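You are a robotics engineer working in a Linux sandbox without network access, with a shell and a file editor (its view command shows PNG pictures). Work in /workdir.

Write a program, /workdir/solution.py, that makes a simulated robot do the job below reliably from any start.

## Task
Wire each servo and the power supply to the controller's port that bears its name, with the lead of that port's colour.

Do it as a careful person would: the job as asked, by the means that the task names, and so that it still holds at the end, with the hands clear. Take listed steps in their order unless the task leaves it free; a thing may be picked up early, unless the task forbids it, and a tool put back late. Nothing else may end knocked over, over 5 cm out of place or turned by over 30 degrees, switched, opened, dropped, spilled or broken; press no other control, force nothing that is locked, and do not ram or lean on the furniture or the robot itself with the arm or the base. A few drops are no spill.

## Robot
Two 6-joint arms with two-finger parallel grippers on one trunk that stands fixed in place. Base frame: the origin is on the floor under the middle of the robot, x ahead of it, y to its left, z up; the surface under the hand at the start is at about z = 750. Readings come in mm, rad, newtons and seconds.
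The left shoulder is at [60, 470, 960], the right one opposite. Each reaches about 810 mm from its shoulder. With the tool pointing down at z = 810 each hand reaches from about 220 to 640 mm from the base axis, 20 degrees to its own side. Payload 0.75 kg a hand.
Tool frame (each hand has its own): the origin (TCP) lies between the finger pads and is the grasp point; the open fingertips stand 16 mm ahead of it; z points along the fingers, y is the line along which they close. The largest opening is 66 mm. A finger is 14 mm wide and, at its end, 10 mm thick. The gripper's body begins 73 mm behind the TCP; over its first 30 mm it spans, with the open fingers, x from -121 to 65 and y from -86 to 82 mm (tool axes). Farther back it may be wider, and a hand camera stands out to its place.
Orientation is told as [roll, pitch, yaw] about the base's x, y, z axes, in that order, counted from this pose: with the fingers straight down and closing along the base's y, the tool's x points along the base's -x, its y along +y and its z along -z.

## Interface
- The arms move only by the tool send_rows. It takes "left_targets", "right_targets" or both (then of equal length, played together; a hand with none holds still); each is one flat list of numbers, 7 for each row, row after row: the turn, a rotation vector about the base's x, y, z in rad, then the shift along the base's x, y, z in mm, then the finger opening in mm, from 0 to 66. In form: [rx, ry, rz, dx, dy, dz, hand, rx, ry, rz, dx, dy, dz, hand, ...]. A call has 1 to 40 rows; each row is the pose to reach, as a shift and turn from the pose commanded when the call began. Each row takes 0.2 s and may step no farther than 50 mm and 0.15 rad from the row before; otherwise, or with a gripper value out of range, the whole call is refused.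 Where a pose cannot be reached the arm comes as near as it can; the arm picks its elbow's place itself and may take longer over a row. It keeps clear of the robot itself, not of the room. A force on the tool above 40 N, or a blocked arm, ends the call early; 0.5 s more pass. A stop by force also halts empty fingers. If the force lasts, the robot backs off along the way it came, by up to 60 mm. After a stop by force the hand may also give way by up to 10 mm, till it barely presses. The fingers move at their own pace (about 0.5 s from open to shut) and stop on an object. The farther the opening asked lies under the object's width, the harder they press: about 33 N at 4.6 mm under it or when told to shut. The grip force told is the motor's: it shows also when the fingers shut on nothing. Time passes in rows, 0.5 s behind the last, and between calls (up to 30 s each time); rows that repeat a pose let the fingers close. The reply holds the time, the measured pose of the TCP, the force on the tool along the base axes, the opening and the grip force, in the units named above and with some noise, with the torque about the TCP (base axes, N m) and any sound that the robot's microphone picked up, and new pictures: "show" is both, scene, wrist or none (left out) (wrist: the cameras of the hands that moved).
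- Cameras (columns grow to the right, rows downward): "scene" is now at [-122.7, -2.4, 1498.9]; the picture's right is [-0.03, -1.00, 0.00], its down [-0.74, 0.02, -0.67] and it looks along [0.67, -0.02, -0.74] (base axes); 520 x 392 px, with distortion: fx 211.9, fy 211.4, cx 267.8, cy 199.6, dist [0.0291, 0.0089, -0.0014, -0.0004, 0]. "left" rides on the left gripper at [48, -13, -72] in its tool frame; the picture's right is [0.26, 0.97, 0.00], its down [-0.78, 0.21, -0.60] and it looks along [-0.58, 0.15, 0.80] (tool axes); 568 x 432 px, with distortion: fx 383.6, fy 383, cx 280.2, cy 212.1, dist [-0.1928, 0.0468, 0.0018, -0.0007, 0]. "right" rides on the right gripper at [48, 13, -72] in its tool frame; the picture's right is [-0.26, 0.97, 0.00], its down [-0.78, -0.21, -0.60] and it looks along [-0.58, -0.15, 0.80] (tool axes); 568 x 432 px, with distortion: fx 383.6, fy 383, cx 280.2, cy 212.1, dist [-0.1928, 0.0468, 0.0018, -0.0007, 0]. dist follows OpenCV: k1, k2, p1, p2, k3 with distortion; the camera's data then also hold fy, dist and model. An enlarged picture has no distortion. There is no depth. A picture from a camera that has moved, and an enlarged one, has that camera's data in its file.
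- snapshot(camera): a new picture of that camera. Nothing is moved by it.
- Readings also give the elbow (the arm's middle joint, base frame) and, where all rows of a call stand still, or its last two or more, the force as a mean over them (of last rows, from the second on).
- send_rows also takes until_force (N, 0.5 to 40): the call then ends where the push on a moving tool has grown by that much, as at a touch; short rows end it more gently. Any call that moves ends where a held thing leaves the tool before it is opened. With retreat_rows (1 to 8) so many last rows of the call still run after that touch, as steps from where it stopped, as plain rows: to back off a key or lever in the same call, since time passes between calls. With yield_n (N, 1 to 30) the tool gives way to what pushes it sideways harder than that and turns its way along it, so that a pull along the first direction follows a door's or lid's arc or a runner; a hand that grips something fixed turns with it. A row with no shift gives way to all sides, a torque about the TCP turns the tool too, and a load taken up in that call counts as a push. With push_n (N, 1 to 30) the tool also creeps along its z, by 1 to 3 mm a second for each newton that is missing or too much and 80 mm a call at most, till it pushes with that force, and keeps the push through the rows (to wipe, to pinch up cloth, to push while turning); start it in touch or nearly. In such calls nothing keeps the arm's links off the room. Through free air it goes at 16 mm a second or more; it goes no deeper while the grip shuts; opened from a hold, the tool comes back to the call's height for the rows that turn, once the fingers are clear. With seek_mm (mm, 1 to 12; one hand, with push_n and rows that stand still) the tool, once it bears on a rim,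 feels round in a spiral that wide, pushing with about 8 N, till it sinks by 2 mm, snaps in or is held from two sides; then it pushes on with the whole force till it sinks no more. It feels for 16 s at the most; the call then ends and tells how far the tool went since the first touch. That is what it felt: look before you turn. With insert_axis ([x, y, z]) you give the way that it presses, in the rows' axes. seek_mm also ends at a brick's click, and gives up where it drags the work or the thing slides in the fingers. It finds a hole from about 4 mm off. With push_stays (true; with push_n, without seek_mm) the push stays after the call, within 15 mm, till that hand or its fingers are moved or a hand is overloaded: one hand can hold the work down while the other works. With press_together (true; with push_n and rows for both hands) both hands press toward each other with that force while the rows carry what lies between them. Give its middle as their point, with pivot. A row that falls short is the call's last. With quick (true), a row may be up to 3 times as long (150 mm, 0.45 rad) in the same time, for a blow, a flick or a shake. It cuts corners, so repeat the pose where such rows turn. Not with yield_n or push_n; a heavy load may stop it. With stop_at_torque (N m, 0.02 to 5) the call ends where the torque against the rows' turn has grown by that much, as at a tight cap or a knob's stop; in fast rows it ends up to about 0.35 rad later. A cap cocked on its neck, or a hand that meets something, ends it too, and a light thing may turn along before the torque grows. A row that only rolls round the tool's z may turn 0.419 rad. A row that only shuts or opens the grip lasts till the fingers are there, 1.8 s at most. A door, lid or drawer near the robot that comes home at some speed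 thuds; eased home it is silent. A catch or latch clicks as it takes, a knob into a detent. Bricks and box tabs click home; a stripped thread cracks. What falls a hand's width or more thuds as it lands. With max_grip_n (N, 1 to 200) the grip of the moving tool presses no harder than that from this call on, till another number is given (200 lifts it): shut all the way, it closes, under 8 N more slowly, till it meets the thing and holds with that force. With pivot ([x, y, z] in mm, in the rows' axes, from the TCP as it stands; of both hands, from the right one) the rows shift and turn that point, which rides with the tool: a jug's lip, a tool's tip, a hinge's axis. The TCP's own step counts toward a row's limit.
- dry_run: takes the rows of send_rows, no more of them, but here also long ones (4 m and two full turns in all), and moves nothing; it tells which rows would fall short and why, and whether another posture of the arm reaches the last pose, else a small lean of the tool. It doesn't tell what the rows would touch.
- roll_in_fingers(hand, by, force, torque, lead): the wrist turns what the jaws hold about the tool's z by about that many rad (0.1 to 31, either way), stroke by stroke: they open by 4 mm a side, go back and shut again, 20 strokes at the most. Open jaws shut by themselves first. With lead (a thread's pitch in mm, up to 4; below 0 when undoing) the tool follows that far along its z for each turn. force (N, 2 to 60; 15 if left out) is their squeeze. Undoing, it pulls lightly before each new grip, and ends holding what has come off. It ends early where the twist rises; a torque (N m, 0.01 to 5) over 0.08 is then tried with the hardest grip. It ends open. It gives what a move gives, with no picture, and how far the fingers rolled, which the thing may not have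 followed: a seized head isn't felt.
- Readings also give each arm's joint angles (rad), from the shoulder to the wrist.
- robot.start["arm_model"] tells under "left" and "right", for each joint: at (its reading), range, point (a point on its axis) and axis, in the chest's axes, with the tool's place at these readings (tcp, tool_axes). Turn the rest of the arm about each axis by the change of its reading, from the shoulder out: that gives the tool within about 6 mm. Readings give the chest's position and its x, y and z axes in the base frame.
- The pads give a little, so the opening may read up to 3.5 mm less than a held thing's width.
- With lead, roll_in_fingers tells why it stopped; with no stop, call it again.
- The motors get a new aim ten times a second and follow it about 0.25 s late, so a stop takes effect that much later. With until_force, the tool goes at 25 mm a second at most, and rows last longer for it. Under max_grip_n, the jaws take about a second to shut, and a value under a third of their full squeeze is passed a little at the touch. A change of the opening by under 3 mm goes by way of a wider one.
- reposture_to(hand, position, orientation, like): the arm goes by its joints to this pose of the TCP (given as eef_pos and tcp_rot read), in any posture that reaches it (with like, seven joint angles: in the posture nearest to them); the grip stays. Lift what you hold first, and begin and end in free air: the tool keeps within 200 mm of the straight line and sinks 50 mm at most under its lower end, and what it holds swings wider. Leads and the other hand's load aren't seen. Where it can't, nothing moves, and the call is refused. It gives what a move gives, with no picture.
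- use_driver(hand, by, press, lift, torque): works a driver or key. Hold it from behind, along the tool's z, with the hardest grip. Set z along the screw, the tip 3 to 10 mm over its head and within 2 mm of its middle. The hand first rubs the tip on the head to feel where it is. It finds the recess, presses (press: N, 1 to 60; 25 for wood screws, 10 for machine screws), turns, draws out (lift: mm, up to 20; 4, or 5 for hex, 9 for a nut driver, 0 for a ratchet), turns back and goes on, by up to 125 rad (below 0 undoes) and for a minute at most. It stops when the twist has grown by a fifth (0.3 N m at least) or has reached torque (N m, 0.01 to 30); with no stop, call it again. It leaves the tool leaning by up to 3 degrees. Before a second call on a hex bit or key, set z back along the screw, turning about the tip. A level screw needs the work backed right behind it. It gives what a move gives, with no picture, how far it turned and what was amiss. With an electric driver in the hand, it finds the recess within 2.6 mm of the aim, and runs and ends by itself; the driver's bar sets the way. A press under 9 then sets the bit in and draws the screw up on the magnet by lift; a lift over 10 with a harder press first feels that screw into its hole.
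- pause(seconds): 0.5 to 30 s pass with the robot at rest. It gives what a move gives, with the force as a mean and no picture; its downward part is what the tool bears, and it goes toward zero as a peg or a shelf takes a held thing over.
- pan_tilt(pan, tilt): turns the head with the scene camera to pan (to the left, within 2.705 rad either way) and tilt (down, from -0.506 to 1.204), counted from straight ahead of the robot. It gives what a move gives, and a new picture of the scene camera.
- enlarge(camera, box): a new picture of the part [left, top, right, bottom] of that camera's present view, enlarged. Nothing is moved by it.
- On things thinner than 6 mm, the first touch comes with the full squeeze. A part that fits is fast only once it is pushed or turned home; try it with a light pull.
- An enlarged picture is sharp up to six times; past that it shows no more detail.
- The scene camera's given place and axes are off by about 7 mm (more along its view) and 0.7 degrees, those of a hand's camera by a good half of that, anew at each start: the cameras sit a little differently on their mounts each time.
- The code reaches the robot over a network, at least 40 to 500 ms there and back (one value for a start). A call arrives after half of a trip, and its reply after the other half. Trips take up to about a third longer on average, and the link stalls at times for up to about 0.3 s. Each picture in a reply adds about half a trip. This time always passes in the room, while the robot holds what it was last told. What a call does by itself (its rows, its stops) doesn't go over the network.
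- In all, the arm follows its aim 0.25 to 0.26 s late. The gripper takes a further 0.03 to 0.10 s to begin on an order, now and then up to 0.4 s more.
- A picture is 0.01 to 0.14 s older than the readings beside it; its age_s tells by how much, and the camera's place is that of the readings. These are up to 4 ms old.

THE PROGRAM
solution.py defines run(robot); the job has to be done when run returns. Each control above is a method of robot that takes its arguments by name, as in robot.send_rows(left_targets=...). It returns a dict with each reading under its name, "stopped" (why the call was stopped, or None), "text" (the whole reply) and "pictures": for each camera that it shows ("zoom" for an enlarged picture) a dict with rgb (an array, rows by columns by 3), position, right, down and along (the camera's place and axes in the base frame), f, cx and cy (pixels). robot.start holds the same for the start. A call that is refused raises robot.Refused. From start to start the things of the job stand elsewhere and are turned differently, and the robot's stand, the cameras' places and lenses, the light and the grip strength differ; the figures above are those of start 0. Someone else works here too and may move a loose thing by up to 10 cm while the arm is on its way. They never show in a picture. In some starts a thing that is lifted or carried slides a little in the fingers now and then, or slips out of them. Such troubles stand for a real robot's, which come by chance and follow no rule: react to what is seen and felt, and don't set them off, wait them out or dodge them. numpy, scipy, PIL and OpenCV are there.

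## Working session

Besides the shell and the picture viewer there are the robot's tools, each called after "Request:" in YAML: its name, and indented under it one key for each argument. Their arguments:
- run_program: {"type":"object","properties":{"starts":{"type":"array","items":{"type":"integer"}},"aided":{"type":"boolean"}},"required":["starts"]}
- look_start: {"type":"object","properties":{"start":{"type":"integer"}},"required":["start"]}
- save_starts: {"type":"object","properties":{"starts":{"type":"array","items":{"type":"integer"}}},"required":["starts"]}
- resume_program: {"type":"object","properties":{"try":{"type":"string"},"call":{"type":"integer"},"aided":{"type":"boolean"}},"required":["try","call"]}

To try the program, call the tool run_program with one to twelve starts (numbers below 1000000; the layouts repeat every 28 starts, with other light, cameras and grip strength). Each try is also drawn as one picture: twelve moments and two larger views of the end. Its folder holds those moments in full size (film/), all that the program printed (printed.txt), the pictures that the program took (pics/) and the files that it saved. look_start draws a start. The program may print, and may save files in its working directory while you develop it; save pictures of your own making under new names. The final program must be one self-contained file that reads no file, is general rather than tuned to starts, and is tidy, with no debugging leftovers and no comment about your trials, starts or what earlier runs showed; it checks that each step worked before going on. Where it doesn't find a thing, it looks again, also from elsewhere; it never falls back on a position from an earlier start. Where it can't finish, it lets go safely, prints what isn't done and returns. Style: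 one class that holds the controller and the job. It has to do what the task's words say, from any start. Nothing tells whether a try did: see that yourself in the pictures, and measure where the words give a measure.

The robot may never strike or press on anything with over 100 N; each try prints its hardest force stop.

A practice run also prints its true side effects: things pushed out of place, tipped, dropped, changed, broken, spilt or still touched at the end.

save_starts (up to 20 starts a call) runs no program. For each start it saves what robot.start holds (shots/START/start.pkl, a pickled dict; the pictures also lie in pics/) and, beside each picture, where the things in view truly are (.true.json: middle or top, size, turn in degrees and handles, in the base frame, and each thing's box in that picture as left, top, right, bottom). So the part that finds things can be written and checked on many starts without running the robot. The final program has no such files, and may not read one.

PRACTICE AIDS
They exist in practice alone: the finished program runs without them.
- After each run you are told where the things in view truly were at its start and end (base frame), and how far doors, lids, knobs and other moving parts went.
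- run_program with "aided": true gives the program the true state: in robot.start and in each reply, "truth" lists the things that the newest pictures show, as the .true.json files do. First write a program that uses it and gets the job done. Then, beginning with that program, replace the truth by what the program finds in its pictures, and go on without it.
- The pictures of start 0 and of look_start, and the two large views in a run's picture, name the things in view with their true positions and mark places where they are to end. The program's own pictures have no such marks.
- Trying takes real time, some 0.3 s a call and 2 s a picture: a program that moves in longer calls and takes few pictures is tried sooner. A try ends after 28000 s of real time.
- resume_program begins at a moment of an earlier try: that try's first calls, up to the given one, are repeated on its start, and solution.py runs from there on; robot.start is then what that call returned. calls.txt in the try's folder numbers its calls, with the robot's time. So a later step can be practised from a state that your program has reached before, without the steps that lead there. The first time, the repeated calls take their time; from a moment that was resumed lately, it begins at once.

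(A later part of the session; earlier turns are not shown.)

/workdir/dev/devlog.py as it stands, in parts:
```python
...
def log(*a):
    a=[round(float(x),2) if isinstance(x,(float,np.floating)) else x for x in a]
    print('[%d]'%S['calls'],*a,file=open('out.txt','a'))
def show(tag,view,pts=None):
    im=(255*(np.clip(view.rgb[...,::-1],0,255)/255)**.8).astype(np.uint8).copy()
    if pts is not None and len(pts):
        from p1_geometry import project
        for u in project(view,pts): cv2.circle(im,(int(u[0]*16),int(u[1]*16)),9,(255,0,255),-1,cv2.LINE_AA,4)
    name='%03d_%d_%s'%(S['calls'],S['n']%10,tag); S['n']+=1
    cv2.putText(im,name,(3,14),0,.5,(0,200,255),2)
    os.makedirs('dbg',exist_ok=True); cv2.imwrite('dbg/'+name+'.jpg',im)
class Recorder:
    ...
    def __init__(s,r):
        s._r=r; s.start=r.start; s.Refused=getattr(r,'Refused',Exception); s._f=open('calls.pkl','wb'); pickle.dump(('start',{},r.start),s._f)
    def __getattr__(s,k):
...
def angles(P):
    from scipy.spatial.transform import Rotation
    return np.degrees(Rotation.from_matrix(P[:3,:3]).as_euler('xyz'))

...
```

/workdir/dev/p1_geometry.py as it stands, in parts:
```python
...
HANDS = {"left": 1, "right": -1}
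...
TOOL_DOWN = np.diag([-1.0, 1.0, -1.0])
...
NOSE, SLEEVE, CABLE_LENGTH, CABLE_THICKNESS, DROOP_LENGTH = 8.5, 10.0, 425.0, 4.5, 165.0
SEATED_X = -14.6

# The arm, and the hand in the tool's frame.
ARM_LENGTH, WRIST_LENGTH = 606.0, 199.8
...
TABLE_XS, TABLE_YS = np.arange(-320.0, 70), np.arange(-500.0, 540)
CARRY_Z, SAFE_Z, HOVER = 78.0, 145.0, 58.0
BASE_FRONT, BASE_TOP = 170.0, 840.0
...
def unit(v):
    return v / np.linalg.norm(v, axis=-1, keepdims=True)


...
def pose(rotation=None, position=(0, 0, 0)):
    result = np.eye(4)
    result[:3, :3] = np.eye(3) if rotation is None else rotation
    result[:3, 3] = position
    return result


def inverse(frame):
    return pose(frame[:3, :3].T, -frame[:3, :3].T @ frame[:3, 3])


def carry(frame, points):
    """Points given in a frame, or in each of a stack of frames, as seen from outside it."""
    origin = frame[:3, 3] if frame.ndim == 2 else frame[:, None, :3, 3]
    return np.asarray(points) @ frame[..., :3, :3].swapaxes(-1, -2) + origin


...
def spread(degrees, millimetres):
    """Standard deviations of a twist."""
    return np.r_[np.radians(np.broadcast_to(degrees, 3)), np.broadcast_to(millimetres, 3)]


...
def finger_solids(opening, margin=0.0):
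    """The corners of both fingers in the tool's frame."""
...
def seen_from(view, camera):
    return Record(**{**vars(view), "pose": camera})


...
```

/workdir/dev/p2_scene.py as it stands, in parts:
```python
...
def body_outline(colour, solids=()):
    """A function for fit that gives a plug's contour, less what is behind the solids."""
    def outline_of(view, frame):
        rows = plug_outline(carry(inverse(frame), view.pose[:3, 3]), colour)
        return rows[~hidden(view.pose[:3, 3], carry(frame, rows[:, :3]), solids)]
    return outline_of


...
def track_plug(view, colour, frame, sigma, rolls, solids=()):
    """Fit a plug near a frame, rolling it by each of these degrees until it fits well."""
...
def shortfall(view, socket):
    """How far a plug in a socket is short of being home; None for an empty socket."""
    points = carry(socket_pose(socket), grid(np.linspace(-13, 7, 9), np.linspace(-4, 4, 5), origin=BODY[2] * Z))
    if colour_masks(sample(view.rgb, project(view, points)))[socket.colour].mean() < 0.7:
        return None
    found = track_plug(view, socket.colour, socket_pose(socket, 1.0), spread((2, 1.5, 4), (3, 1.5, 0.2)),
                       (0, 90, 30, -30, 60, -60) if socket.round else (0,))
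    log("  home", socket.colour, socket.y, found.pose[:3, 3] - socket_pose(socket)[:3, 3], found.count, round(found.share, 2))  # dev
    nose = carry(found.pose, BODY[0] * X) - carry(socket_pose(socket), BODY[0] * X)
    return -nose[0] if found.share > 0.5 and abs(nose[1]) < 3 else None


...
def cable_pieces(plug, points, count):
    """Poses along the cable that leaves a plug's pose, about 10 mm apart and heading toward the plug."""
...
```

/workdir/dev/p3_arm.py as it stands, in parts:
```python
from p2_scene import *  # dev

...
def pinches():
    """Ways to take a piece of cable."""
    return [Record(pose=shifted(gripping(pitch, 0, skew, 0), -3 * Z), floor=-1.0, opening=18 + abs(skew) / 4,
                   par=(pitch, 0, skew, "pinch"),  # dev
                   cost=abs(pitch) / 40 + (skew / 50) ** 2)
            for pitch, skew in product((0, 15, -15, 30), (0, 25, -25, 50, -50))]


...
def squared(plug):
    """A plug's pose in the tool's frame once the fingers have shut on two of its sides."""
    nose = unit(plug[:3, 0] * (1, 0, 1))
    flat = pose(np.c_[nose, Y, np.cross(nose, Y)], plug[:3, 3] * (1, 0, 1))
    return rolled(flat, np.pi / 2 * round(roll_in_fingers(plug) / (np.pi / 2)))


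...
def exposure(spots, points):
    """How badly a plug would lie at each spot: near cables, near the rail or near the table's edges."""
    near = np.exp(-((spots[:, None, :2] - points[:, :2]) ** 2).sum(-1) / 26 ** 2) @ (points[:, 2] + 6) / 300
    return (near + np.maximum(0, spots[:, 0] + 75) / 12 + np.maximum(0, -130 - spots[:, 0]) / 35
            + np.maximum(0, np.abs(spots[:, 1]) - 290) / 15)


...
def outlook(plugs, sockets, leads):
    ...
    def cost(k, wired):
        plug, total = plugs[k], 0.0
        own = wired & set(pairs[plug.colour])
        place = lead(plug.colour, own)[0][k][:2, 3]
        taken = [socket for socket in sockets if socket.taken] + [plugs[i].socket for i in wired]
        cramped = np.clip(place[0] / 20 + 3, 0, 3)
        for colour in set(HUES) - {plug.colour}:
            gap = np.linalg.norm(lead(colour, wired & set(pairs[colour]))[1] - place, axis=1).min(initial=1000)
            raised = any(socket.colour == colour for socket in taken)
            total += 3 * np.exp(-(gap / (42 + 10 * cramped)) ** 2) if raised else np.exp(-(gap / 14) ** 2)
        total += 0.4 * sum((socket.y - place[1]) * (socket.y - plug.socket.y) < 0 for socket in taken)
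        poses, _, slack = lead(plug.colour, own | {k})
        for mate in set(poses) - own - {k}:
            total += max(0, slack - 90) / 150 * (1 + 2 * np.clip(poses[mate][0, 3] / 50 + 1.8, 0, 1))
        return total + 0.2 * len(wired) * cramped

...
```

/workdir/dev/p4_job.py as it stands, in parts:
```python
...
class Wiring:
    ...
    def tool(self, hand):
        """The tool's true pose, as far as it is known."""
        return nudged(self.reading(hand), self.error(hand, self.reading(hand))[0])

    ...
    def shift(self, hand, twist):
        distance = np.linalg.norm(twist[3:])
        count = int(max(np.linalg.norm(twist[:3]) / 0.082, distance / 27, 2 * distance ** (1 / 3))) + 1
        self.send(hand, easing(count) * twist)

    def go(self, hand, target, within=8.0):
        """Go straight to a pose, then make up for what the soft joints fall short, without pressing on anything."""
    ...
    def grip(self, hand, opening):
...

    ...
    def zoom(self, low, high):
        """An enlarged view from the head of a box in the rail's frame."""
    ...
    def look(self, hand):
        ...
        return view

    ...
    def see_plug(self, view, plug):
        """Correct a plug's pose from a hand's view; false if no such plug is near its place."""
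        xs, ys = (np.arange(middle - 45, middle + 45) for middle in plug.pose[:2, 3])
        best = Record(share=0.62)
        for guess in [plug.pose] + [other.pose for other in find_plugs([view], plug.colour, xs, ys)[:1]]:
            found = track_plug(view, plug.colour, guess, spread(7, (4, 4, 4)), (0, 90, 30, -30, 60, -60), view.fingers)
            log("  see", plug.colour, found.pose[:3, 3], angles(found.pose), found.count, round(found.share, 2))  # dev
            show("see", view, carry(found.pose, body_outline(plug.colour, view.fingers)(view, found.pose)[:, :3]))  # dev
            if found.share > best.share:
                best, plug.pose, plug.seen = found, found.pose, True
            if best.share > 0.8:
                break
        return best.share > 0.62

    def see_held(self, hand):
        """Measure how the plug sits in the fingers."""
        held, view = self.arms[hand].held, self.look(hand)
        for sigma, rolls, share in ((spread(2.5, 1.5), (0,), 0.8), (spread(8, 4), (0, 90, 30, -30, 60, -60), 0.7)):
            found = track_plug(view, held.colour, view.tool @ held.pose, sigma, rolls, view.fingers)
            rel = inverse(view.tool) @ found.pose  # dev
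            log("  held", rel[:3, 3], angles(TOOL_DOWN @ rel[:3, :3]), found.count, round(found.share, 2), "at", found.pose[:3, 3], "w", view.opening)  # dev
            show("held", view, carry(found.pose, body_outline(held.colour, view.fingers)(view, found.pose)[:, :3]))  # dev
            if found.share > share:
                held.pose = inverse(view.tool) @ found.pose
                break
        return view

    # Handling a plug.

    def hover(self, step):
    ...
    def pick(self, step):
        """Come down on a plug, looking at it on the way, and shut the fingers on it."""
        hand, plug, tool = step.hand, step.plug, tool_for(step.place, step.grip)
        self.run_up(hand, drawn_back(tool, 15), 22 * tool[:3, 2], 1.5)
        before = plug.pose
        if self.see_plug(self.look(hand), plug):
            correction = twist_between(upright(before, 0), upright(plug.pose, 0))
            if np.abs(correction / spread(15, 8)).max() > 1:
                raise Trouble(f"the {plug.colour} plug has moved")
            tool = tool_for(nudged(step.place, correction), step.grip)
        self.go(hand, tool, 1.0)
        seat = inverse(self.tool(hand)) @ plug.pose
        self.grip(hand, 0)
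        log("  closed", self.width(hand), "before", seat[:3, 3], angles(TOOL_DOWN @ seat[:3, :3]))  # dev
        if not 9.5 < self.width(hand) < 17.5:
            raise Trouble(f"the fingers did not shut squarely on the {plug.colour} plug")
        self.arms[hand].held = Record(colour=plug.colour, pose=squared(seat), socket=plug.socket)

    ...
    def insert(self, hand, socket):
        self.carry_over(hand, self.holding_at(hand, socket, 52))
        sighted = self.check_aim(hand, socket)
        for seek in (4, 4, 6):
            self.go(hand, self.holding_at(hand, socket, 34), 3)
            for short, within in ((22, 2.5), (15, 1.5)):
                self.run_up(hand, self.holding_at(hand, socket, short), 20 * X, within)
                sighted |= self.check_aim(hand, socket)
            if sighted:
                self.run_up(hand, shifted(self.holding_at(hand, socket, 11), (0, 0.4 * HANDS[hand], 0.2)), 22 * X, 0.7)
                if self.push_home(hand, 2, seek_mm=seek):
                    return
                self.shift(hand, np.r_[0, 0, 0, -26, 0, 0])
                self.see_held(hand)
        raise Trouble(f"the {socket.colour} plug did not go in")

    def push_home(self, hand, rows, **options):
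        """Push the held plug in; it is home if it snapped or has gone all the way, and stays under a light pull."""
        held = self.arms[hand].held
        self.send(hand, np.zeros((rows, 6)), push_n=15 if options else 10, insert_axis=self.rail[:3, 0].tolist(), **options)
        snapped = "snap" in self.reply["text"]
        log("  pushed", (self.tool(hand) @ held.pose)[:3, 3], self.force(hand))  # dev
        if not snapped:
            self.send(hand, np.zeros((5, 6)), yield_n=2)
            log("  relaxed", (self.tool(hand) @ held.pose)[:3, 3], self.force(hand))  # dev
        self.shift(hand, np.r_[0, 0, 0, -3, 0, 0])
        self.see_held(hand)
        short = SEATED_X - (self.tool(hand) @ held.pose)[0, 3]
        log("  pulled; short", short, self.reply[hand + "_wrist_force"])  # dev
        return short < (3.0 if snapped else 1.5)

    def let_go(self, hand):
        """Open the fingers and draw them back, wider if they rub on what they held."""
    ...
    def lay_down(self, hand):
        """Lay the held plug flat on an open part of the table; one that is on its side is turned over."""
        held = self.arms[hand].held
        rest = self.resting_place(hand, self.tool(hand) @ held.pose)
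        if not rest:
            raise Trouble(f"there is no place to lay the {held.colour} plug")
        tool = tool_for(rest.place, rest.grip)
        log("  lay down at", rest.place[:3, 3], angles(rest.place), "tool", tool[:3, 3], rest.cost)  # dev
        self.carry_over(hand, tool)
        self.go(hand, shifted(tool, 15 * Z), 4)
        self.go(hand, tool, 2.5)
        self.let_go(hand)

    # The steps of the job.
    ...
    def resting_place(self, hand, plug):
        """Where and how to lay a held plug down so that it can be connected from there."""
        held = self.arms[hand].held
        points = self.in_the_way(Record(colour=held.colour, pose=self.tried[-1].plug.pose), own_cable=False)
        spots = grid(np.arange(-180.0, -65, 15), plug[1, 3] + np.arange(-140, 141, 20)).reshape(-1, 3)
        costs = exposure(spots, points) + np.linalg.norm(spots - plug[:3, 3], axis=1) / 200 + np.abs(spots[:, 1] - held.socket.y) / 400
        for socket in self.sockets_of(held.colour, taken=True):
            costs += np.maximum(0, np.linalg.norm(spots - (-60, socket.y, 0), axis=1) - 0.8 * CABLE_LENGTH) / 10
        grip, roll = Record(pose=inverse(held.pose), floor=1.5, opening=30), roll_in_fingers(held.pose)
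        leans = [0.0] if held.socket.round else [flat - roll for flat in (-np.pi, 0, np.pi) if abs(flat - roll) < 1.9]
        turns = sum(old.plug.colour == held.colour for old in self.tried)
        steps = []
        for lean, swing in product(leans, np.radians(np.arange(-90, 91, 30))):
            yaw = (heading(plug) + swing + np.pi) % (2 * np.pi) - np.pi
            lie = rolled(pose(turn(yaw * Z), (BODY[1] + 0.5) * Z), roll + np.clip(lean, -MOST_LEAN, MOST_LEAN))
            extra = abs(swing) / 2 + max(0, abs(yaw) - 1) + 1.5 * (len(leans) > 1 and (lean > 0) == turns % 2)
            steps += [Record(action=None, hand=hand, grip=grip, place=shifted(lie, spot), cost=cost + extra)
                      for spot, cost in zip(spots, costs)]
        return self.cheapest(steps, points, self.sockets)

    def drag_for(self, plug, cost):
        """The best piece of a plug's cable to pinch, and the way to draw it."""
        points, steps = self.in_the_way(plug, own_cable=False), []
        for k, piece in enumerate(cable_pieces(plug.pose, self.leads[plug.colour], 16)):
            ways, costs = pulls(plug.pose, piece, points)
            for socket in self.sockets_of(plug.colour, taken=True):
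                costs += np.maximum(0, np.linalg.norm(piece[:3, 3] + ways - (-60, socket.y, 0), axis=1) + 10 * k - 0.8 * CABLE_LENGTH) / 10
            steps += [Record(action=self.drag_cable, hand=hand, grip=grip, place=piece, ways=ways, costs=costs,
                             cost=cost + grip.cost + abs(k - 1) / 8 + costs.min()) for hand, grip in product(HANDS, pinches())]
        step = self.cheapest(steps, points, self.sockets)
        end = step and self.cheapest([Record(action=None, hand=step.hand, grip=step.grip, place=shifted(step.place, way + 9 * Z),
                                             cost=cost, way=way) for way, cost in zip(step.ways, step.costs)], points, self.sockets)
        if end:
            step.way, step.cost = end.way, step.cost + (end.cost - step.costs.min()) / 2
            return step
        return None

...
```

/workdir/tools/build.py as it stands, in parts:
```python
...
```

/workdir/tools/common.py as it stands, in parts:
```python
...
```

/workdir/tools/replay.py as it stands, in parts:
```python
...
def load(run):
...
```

View /workdir/view/m.png

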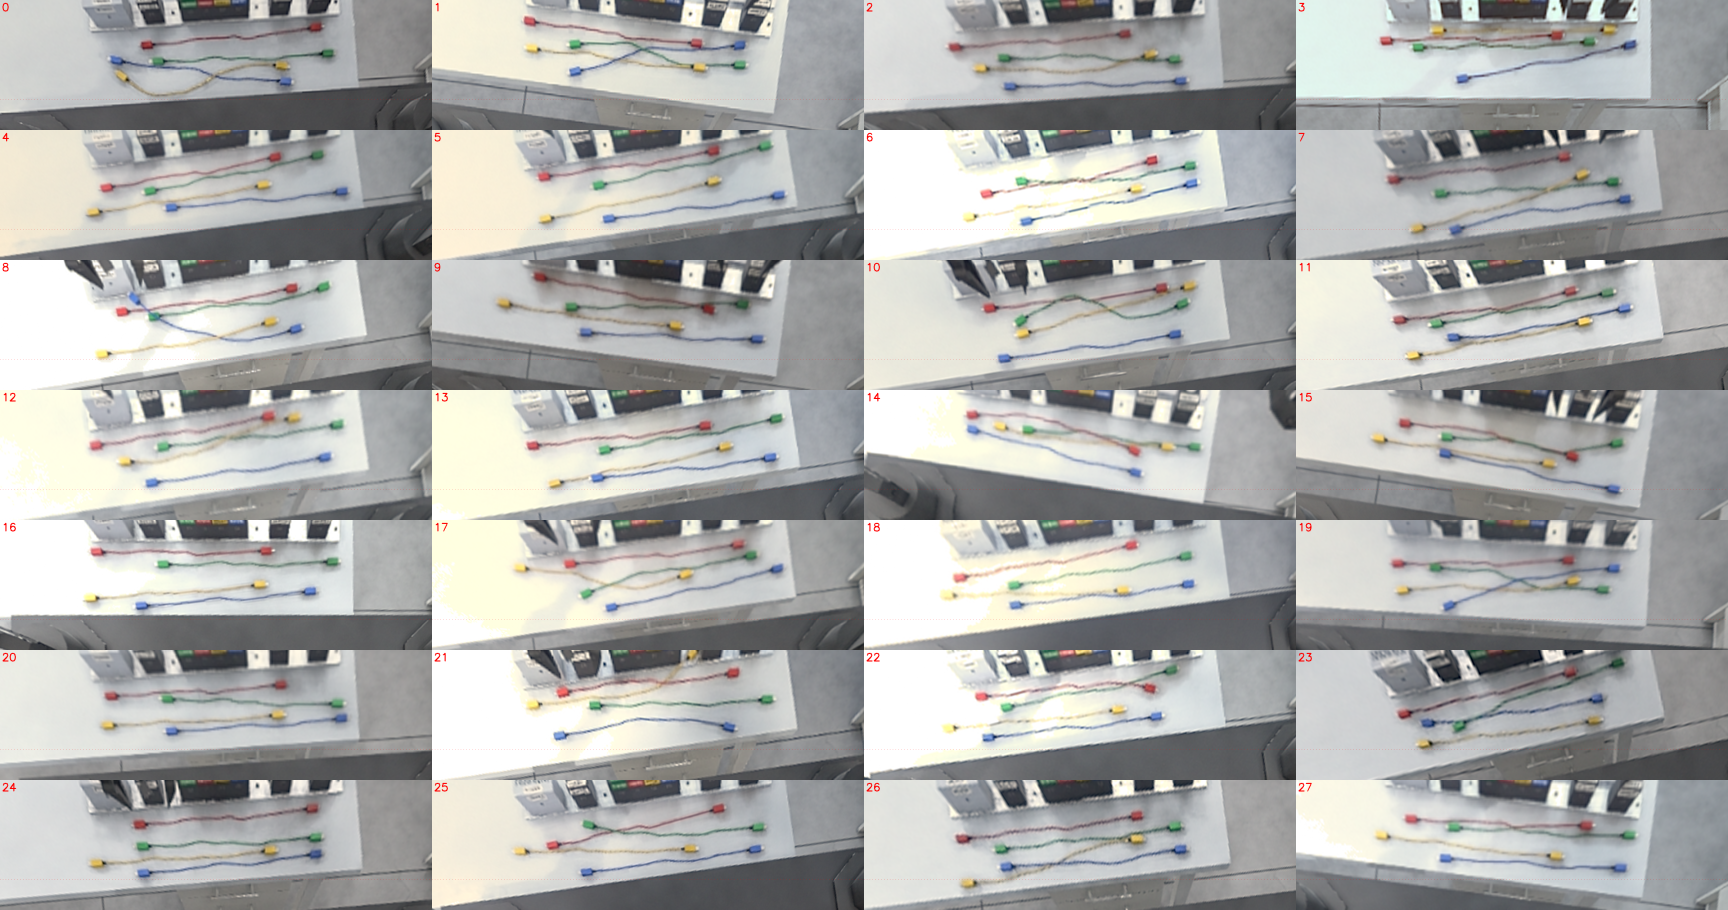

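```bash
cd /workdir && python3 - <<'E'
def sub(p,a,b):
    s=open(p).read(); assert s.count(a)==1,(p,a,s.count(a)); open(p,'w').write(s.replace(a,b))
p1,p2,p3,p4=[f'dev/{n}.py' for n in ('p1_geometry','p2_scene','p3_arm','p4_job')]
sub(p4,'''        held, view = self.arms[hand].held, self.look(hand)
        for sigma, rolls, share in ((spread(2.5, 1.5), (0,), 0.8), (spread(8, 4), (0, 90, 30, -30, 60, -60), 0.7)):
            found = track_plug(view, held.colour, view.tool @ held.pose, sigma, rolls, view.fingers)
            rel = inverse(view.tool) @ found.pose  # dev
            log("  held", rel[:3, 3], angles(TOOL_DOWN @ rel[:3, :3]), found.count, round(found.share, 2), "at", found.pose[:3, 3], "w", view.opening)  # dev
            show("held", view, carry(found.pose, body_outline(held.colour, view.fingers)(view, found.pose)[:, :3]))  # dev
            if found.share > share:
                held.pose = inverse(view.tool) @ found.pose
                break
        return view
''','''        held, view = self.arms[hand].held, self.look(hand)
        own, fingers = seen_from(view, self.arms[hand].mount), finger_solids(view.opening + 1, 0.8)
        for guess, sigma, rolls, share in ((squared(held.pose), spread((1.5, 3, 1.5), (1.5, 0.08, 1.5)), (0,), 0.8),
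                                           (squared(held.pose), spread((2, 9, 2), (5, 0.08, 5)), (0, 90), 0.8),
                                           (held.pose, spread(8, (4, 0.4, 4)), ROLLS, 0.7)):
            found = track_plug(own, held.colour, guess, sigma, rolls, fingers)
            log("  held", found.pose[:3, 3], angles(TOOL_DOWN @ found.pose[:3, :3]), found.count, round(found.share, 2), "at", (view.tool @ found.pose)[:3, 3], "w", view.opening)  # dev
            show("held", own, carry(found.pose, body_outline(held.colour, fingers)(own, found.pose)[:, :3]))  # dev
            if found.share > share:
                held.pose = found.pose
                break
        return view
''')
sub(p4,"spread(7, (4, 4, 4)), (0, 90, 30, -30, 60, -60), view.fingers)","spread(7, 4), ROLLS, view.fingers)")
sub(p2,"(0, 90, 30, -30, 60, -60) if socket.round","ROLLS if socket.round")
sub(p1,"SEATED_X = -14.6\n","SEATED_X = -14.6\nROLLS = (0, 90, 30, -30, 60, -60)\n")
sub(p1,"CARRY_Z, SAFE_Z, HOVER","TABLE_FRONT, TABLE_RIGHT = -215.0, -385.0\nCARRY_Z, SAFE_Z, HOVER")
sub(p4,"return short < (3.0 if snapped else 1.5)",'return "pop" not in sounds and (snapped or short < 1.5)')
sub(p4,'''        self.shift(hand, np.r_[0, 0, 0, -3, 0, 0])
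        self.see_held(hand)
''','''        self.shift(hand, np.r_[0, 0, 0, -3, 0, 0])
        sounds = self.reply["text"]
        self.see_held(hand)
''')
sub(p4,"(0, 0.4 * HANDS[hand], 0.2))","(0, 0.4 * HANDS[hand], 0.5))")
sub(p3,"total += max(0, slack - 90) / 150 * (1 + 2 * np.clip(poses[mate][0, 3] / 50 + 1.8, 0, 1))",
       "total += (max(0, slack - 60) / 55) ** 2 * (1 + np.clip(poses[mate][0, 3] / 50 + 1.8, 0, 1))")
sub(p3,"        for mate in set(poses) - own - {k}:","        for mate in set(poses) - own - {k}:")
sub(p4,'''        costs = exposure(spots, points) + np.linalg.norm(spots - plug[:3, 3], axis=1) / 200 + np.abs(spots[:, 1] - held.socket.y) / 400
''','''        costs = (exposure(spots, points) + np.linalg.norm(spots - plug[:3, 3], axis=1) / 200
                 + np.maximum(0, np.abs(spots[:, 1] - held.socket.y) - 160) / 60)
''')
sub(p4,"floor=1.5, opening=30), roll","floor=0.5, opening=18), roll")
sub(p4,'''        self.go(hand, tool, 2.5)
        self.let_go(hand)
''','''        self.go(hand, tool, 2.0)
        if abs(tool[2, 1]) > 0.4:
            aside = -np.sign(tool[2, 1]) * unit(tool[:3, 1] * (1, 1, 0))
            show("tip", self.zoom(tool[:3, 3] - 60, tool[:3, 3] + 60)); show("tip", self.look(hand))  # dev
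            self.arms[hand].opening, self.arms[hand].held = 22, None
            self.shift(hand, np.r_[0, 0, 0, 24 * aside + 3 * Z])
            show("tip", self.zoom(tool[:3, 3] - 60, tool[:3, 3] + 60)); show("tip", self.look(hand))  # dev
        self.let_go(hand)
''')
sub(p4,'''        self.grip(hand, 0)
        log("  pinched"''','''        self.grip(hand, 0)
        if self.reply["stopped"]:
            self.grip(hand, 0)
        log("  pinched"''')
sub(p3,"floor=-1.0,","floor=-0.4,")
sub(p4,'''        for k, piece in enumerate(cable_pieces(plug.pose, self.leads[plug.colour], 16)):
''','''        pieces = cable_pieces(plug.pose, self.leads[plug.colour], 20)
        for k, piece in enumerate(piece for piece in pieces if piece[0, 3] > TABLE_FRONT and piece[1, 3] > TABLE_RIGHT):
''')
sub('dev/devlog.py',"s._r=r; s.start=r.start;","""s._r=r; s.start=dict(r.start)
        if 'arm_model' not in s.start or len(s.start.get('pictures',{}))<3:
            s.start={**pickle.load(open('/workdir/shots/0/start.pkl','rb')),**r.pause(seconds=.5)}
            s.start['pictures']={c:r.snapshot(camera=c)['pictures'][c] for c in ('scene','left','right')}
        pass;""")
sub('dev/devlog.py',"pickle.dump(('start',{},r.start),s._f)","pickle.dump(('start',{},s.start),s._f)")
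E
cd tools; python3 order28.py | cut -c1-150
```

```text
0 9.7 (0.1s) yD(-135,-171) yP(-131,95) gP(-99,167) bD(-89,280) rD(-53,194) rP(-65,-94) bP(-179,-179) gD(-109,-302)
1 10.1 (0.1s) yD(-116,-160) yP(-124,95) gP(-97,191) bD(-172,181) rD(-49,326) bP(-50,-202) gD(-93,-270) rP(-57,-93)
2 7.7 (0.1s) gD(-122,-252) gP(-88,197) bD(-165,204) rD(-47,348) rP(-48,-91) bP(-174,-206) yD(-105,-185) yP(-116,95)
3 6.6 (0.1s) yD(-26,-266) yP(-52,88) gD(-59,-211) gP(-83,197) bD(-163,135) rD(-57,347) rP(-48,-91) bP(-81,-206)
4 7.4 (0.1s) gD(-50,-274) gP(-87,194) bD(-140,142) rD(-63,310) rP(-53,-92) bP(-150,-208) yD(-112,-115) yP(-125,95)
5 10.8 (0.1s) yD(-113,-163) yP(-139,95) gP(-77,148) gD(-41,-302) bD(-172,134) rD(-32,293) rP(-47,-91) bP(-164,-207)
6 7.4 (0.1s) yD(-132,-139) yP(-135,95) gP(-64,172) gD(-90,-295) bD(-176,175) rD(-85,274) rP(-74,-95) bP(-136,-209)
7 10.2 (0.1s) yD(-93,-177) yP(-157,93) gD(-122,-258) gP(-90,198) bD(-192,182) rD(-35,332) rP(-47,-91) bP(-165,-207)
8 10.9 (0.1s) bD(-21,229) rD(-46,270) rP(-72,-95) bP(-168,-193) yD(-138,-127) yP(-141,95) gD(-68,-284) gP(-73,184)
9 7.7 (0.1s) gD(-31,-266) gP(-100,197) yD(-115,-91) yP(-119,95) bD(-164,149) rD(-31,293) rP(-69,-95) bP(-121,-209)
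10 6.0 (0.1s) bP(-183,-235) gD(-105,-265) yD(-60,-291) yP(-123,95) gP(-88,175) bD(-182,234) rD(-43,253) rP(-71,-95)
11 6.4 (0.1s) yD(-140,-175) yP(-148,94) gD(-71,-250) gP(-87,197) bD(-128,180) rD(-60,317) rP(-61,-93) bP(-121,-209)
12 7.9 (0.1s) yD(-50,-201) yP(-108,95) gP(-76,155) bD(-167,199) rD(-46,334) rP(-46,-90) bP(-160,-207) gD(-86,-309)
13 7.4 (0.1s) yD(-130,-188) yP(-146,94) gP(-87,132) bD(-159,164) rD(-45,324) gD(-79,-309) rP(-72,-95) bP(-167,-206)
14 6.1 (0.1s) gP(-79,132) bD(-102,284) bP(-150,-182) gD(-60,-306) yD(-66,-258) yP(-92,93) rD(-61,292) rP(-97,-98)
15 8.9 (0.1s) gP(-100,165) bD(-146,163) bP(-164,-207) gD(-50,-295) yD(-132,-120) yP(-129,95) rD(-80,285) rP(-107,-98)
16 8.8 (0.1s) yD(-125,-123) yP(-148,94) gP(-68,144) bD(-184,204) rD(-33,328) rP(-42,-90) bP(-141,-209) gD(-63,-306)
17 8.6 (0.1s) gD(-83,-274) gP(-125,191) rD(-37,225) bD(-172,127) rP(-69,-95) bP(-128,-209) yD(-110,-88) yP(-70,91)
18 8.3 (0.1s) gD(-79,-278) gP(-96,191) bD(-149,195) rD(-57,333) rP(-42,-90) bP(-151,-208) yD(-148,-96) yP(-110,95)
19 8.8 (0.1s) yD(-102,-172) yP(-144,94) bD(-189,163) rD(-80,311) rP(-56,-93) bP(-71,-205) gD(-120,-258) gP(-87,197)
20 6.3 (0.1s) yD(-133,-162) yP(-128,95) gP(-68,138) bD(-158,132) rD(-50,293) gD(-114,-311) rP(-64,-94) bP(-147,-208)
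21 7.9 (0.1s) yD(19,-125) yP(-79,92) gP(-75,157) bD(-143,264) rD(-28,239) rP(-63,-94) bP(-185,-196) gD(-125,-310)
22 8.1 (0.1s) gD(-32,-252) gP(-79,197) bD(-154,275) rD(-40,279) rP(-85,-97) bP(-156,-194) yD(-124,-90) yP(-120,95)
23 6.4 (0.1s) gD(-44,-287) gP(-121,174) yD(-183,-190) yP(-140,95) bD(-94,256) rD(-56,315) rP(-52,-92) bP(-126,-209)
24 9.5 (0.1s) yD(-145,-134) yP(-134,95) gD(-119,-261) gP(-106,199) bD(-177,212) rD(-46,211) rP(-67,-94) bP(-159,-207)
25 7.4 (0.1s) gP(-45,171) gD(-117,-290) bD(-174,195) rD(-86,279) rP(-66,-94) bP(-168,-206) yD(-150,-96) yP(-105,94)
26 7.6 (0.1s) yD(-121,-139) yP(-161,93) gD(-100,-245) gP(-104,199) bD(-151,217) rD(-63,323) rP(-67,-94) bP(-158,-207)
27 7.1 (0.1s) yD(-133,-136) yP(-134,95) gP(-93,144) gD(-56,-305) bD(-178,156) rD(-85,261) rP(-61,-93) bP(-138,-209)
```

```bash
cd /workdir && python3 tools/build.py
```

```text
1469 lines
```

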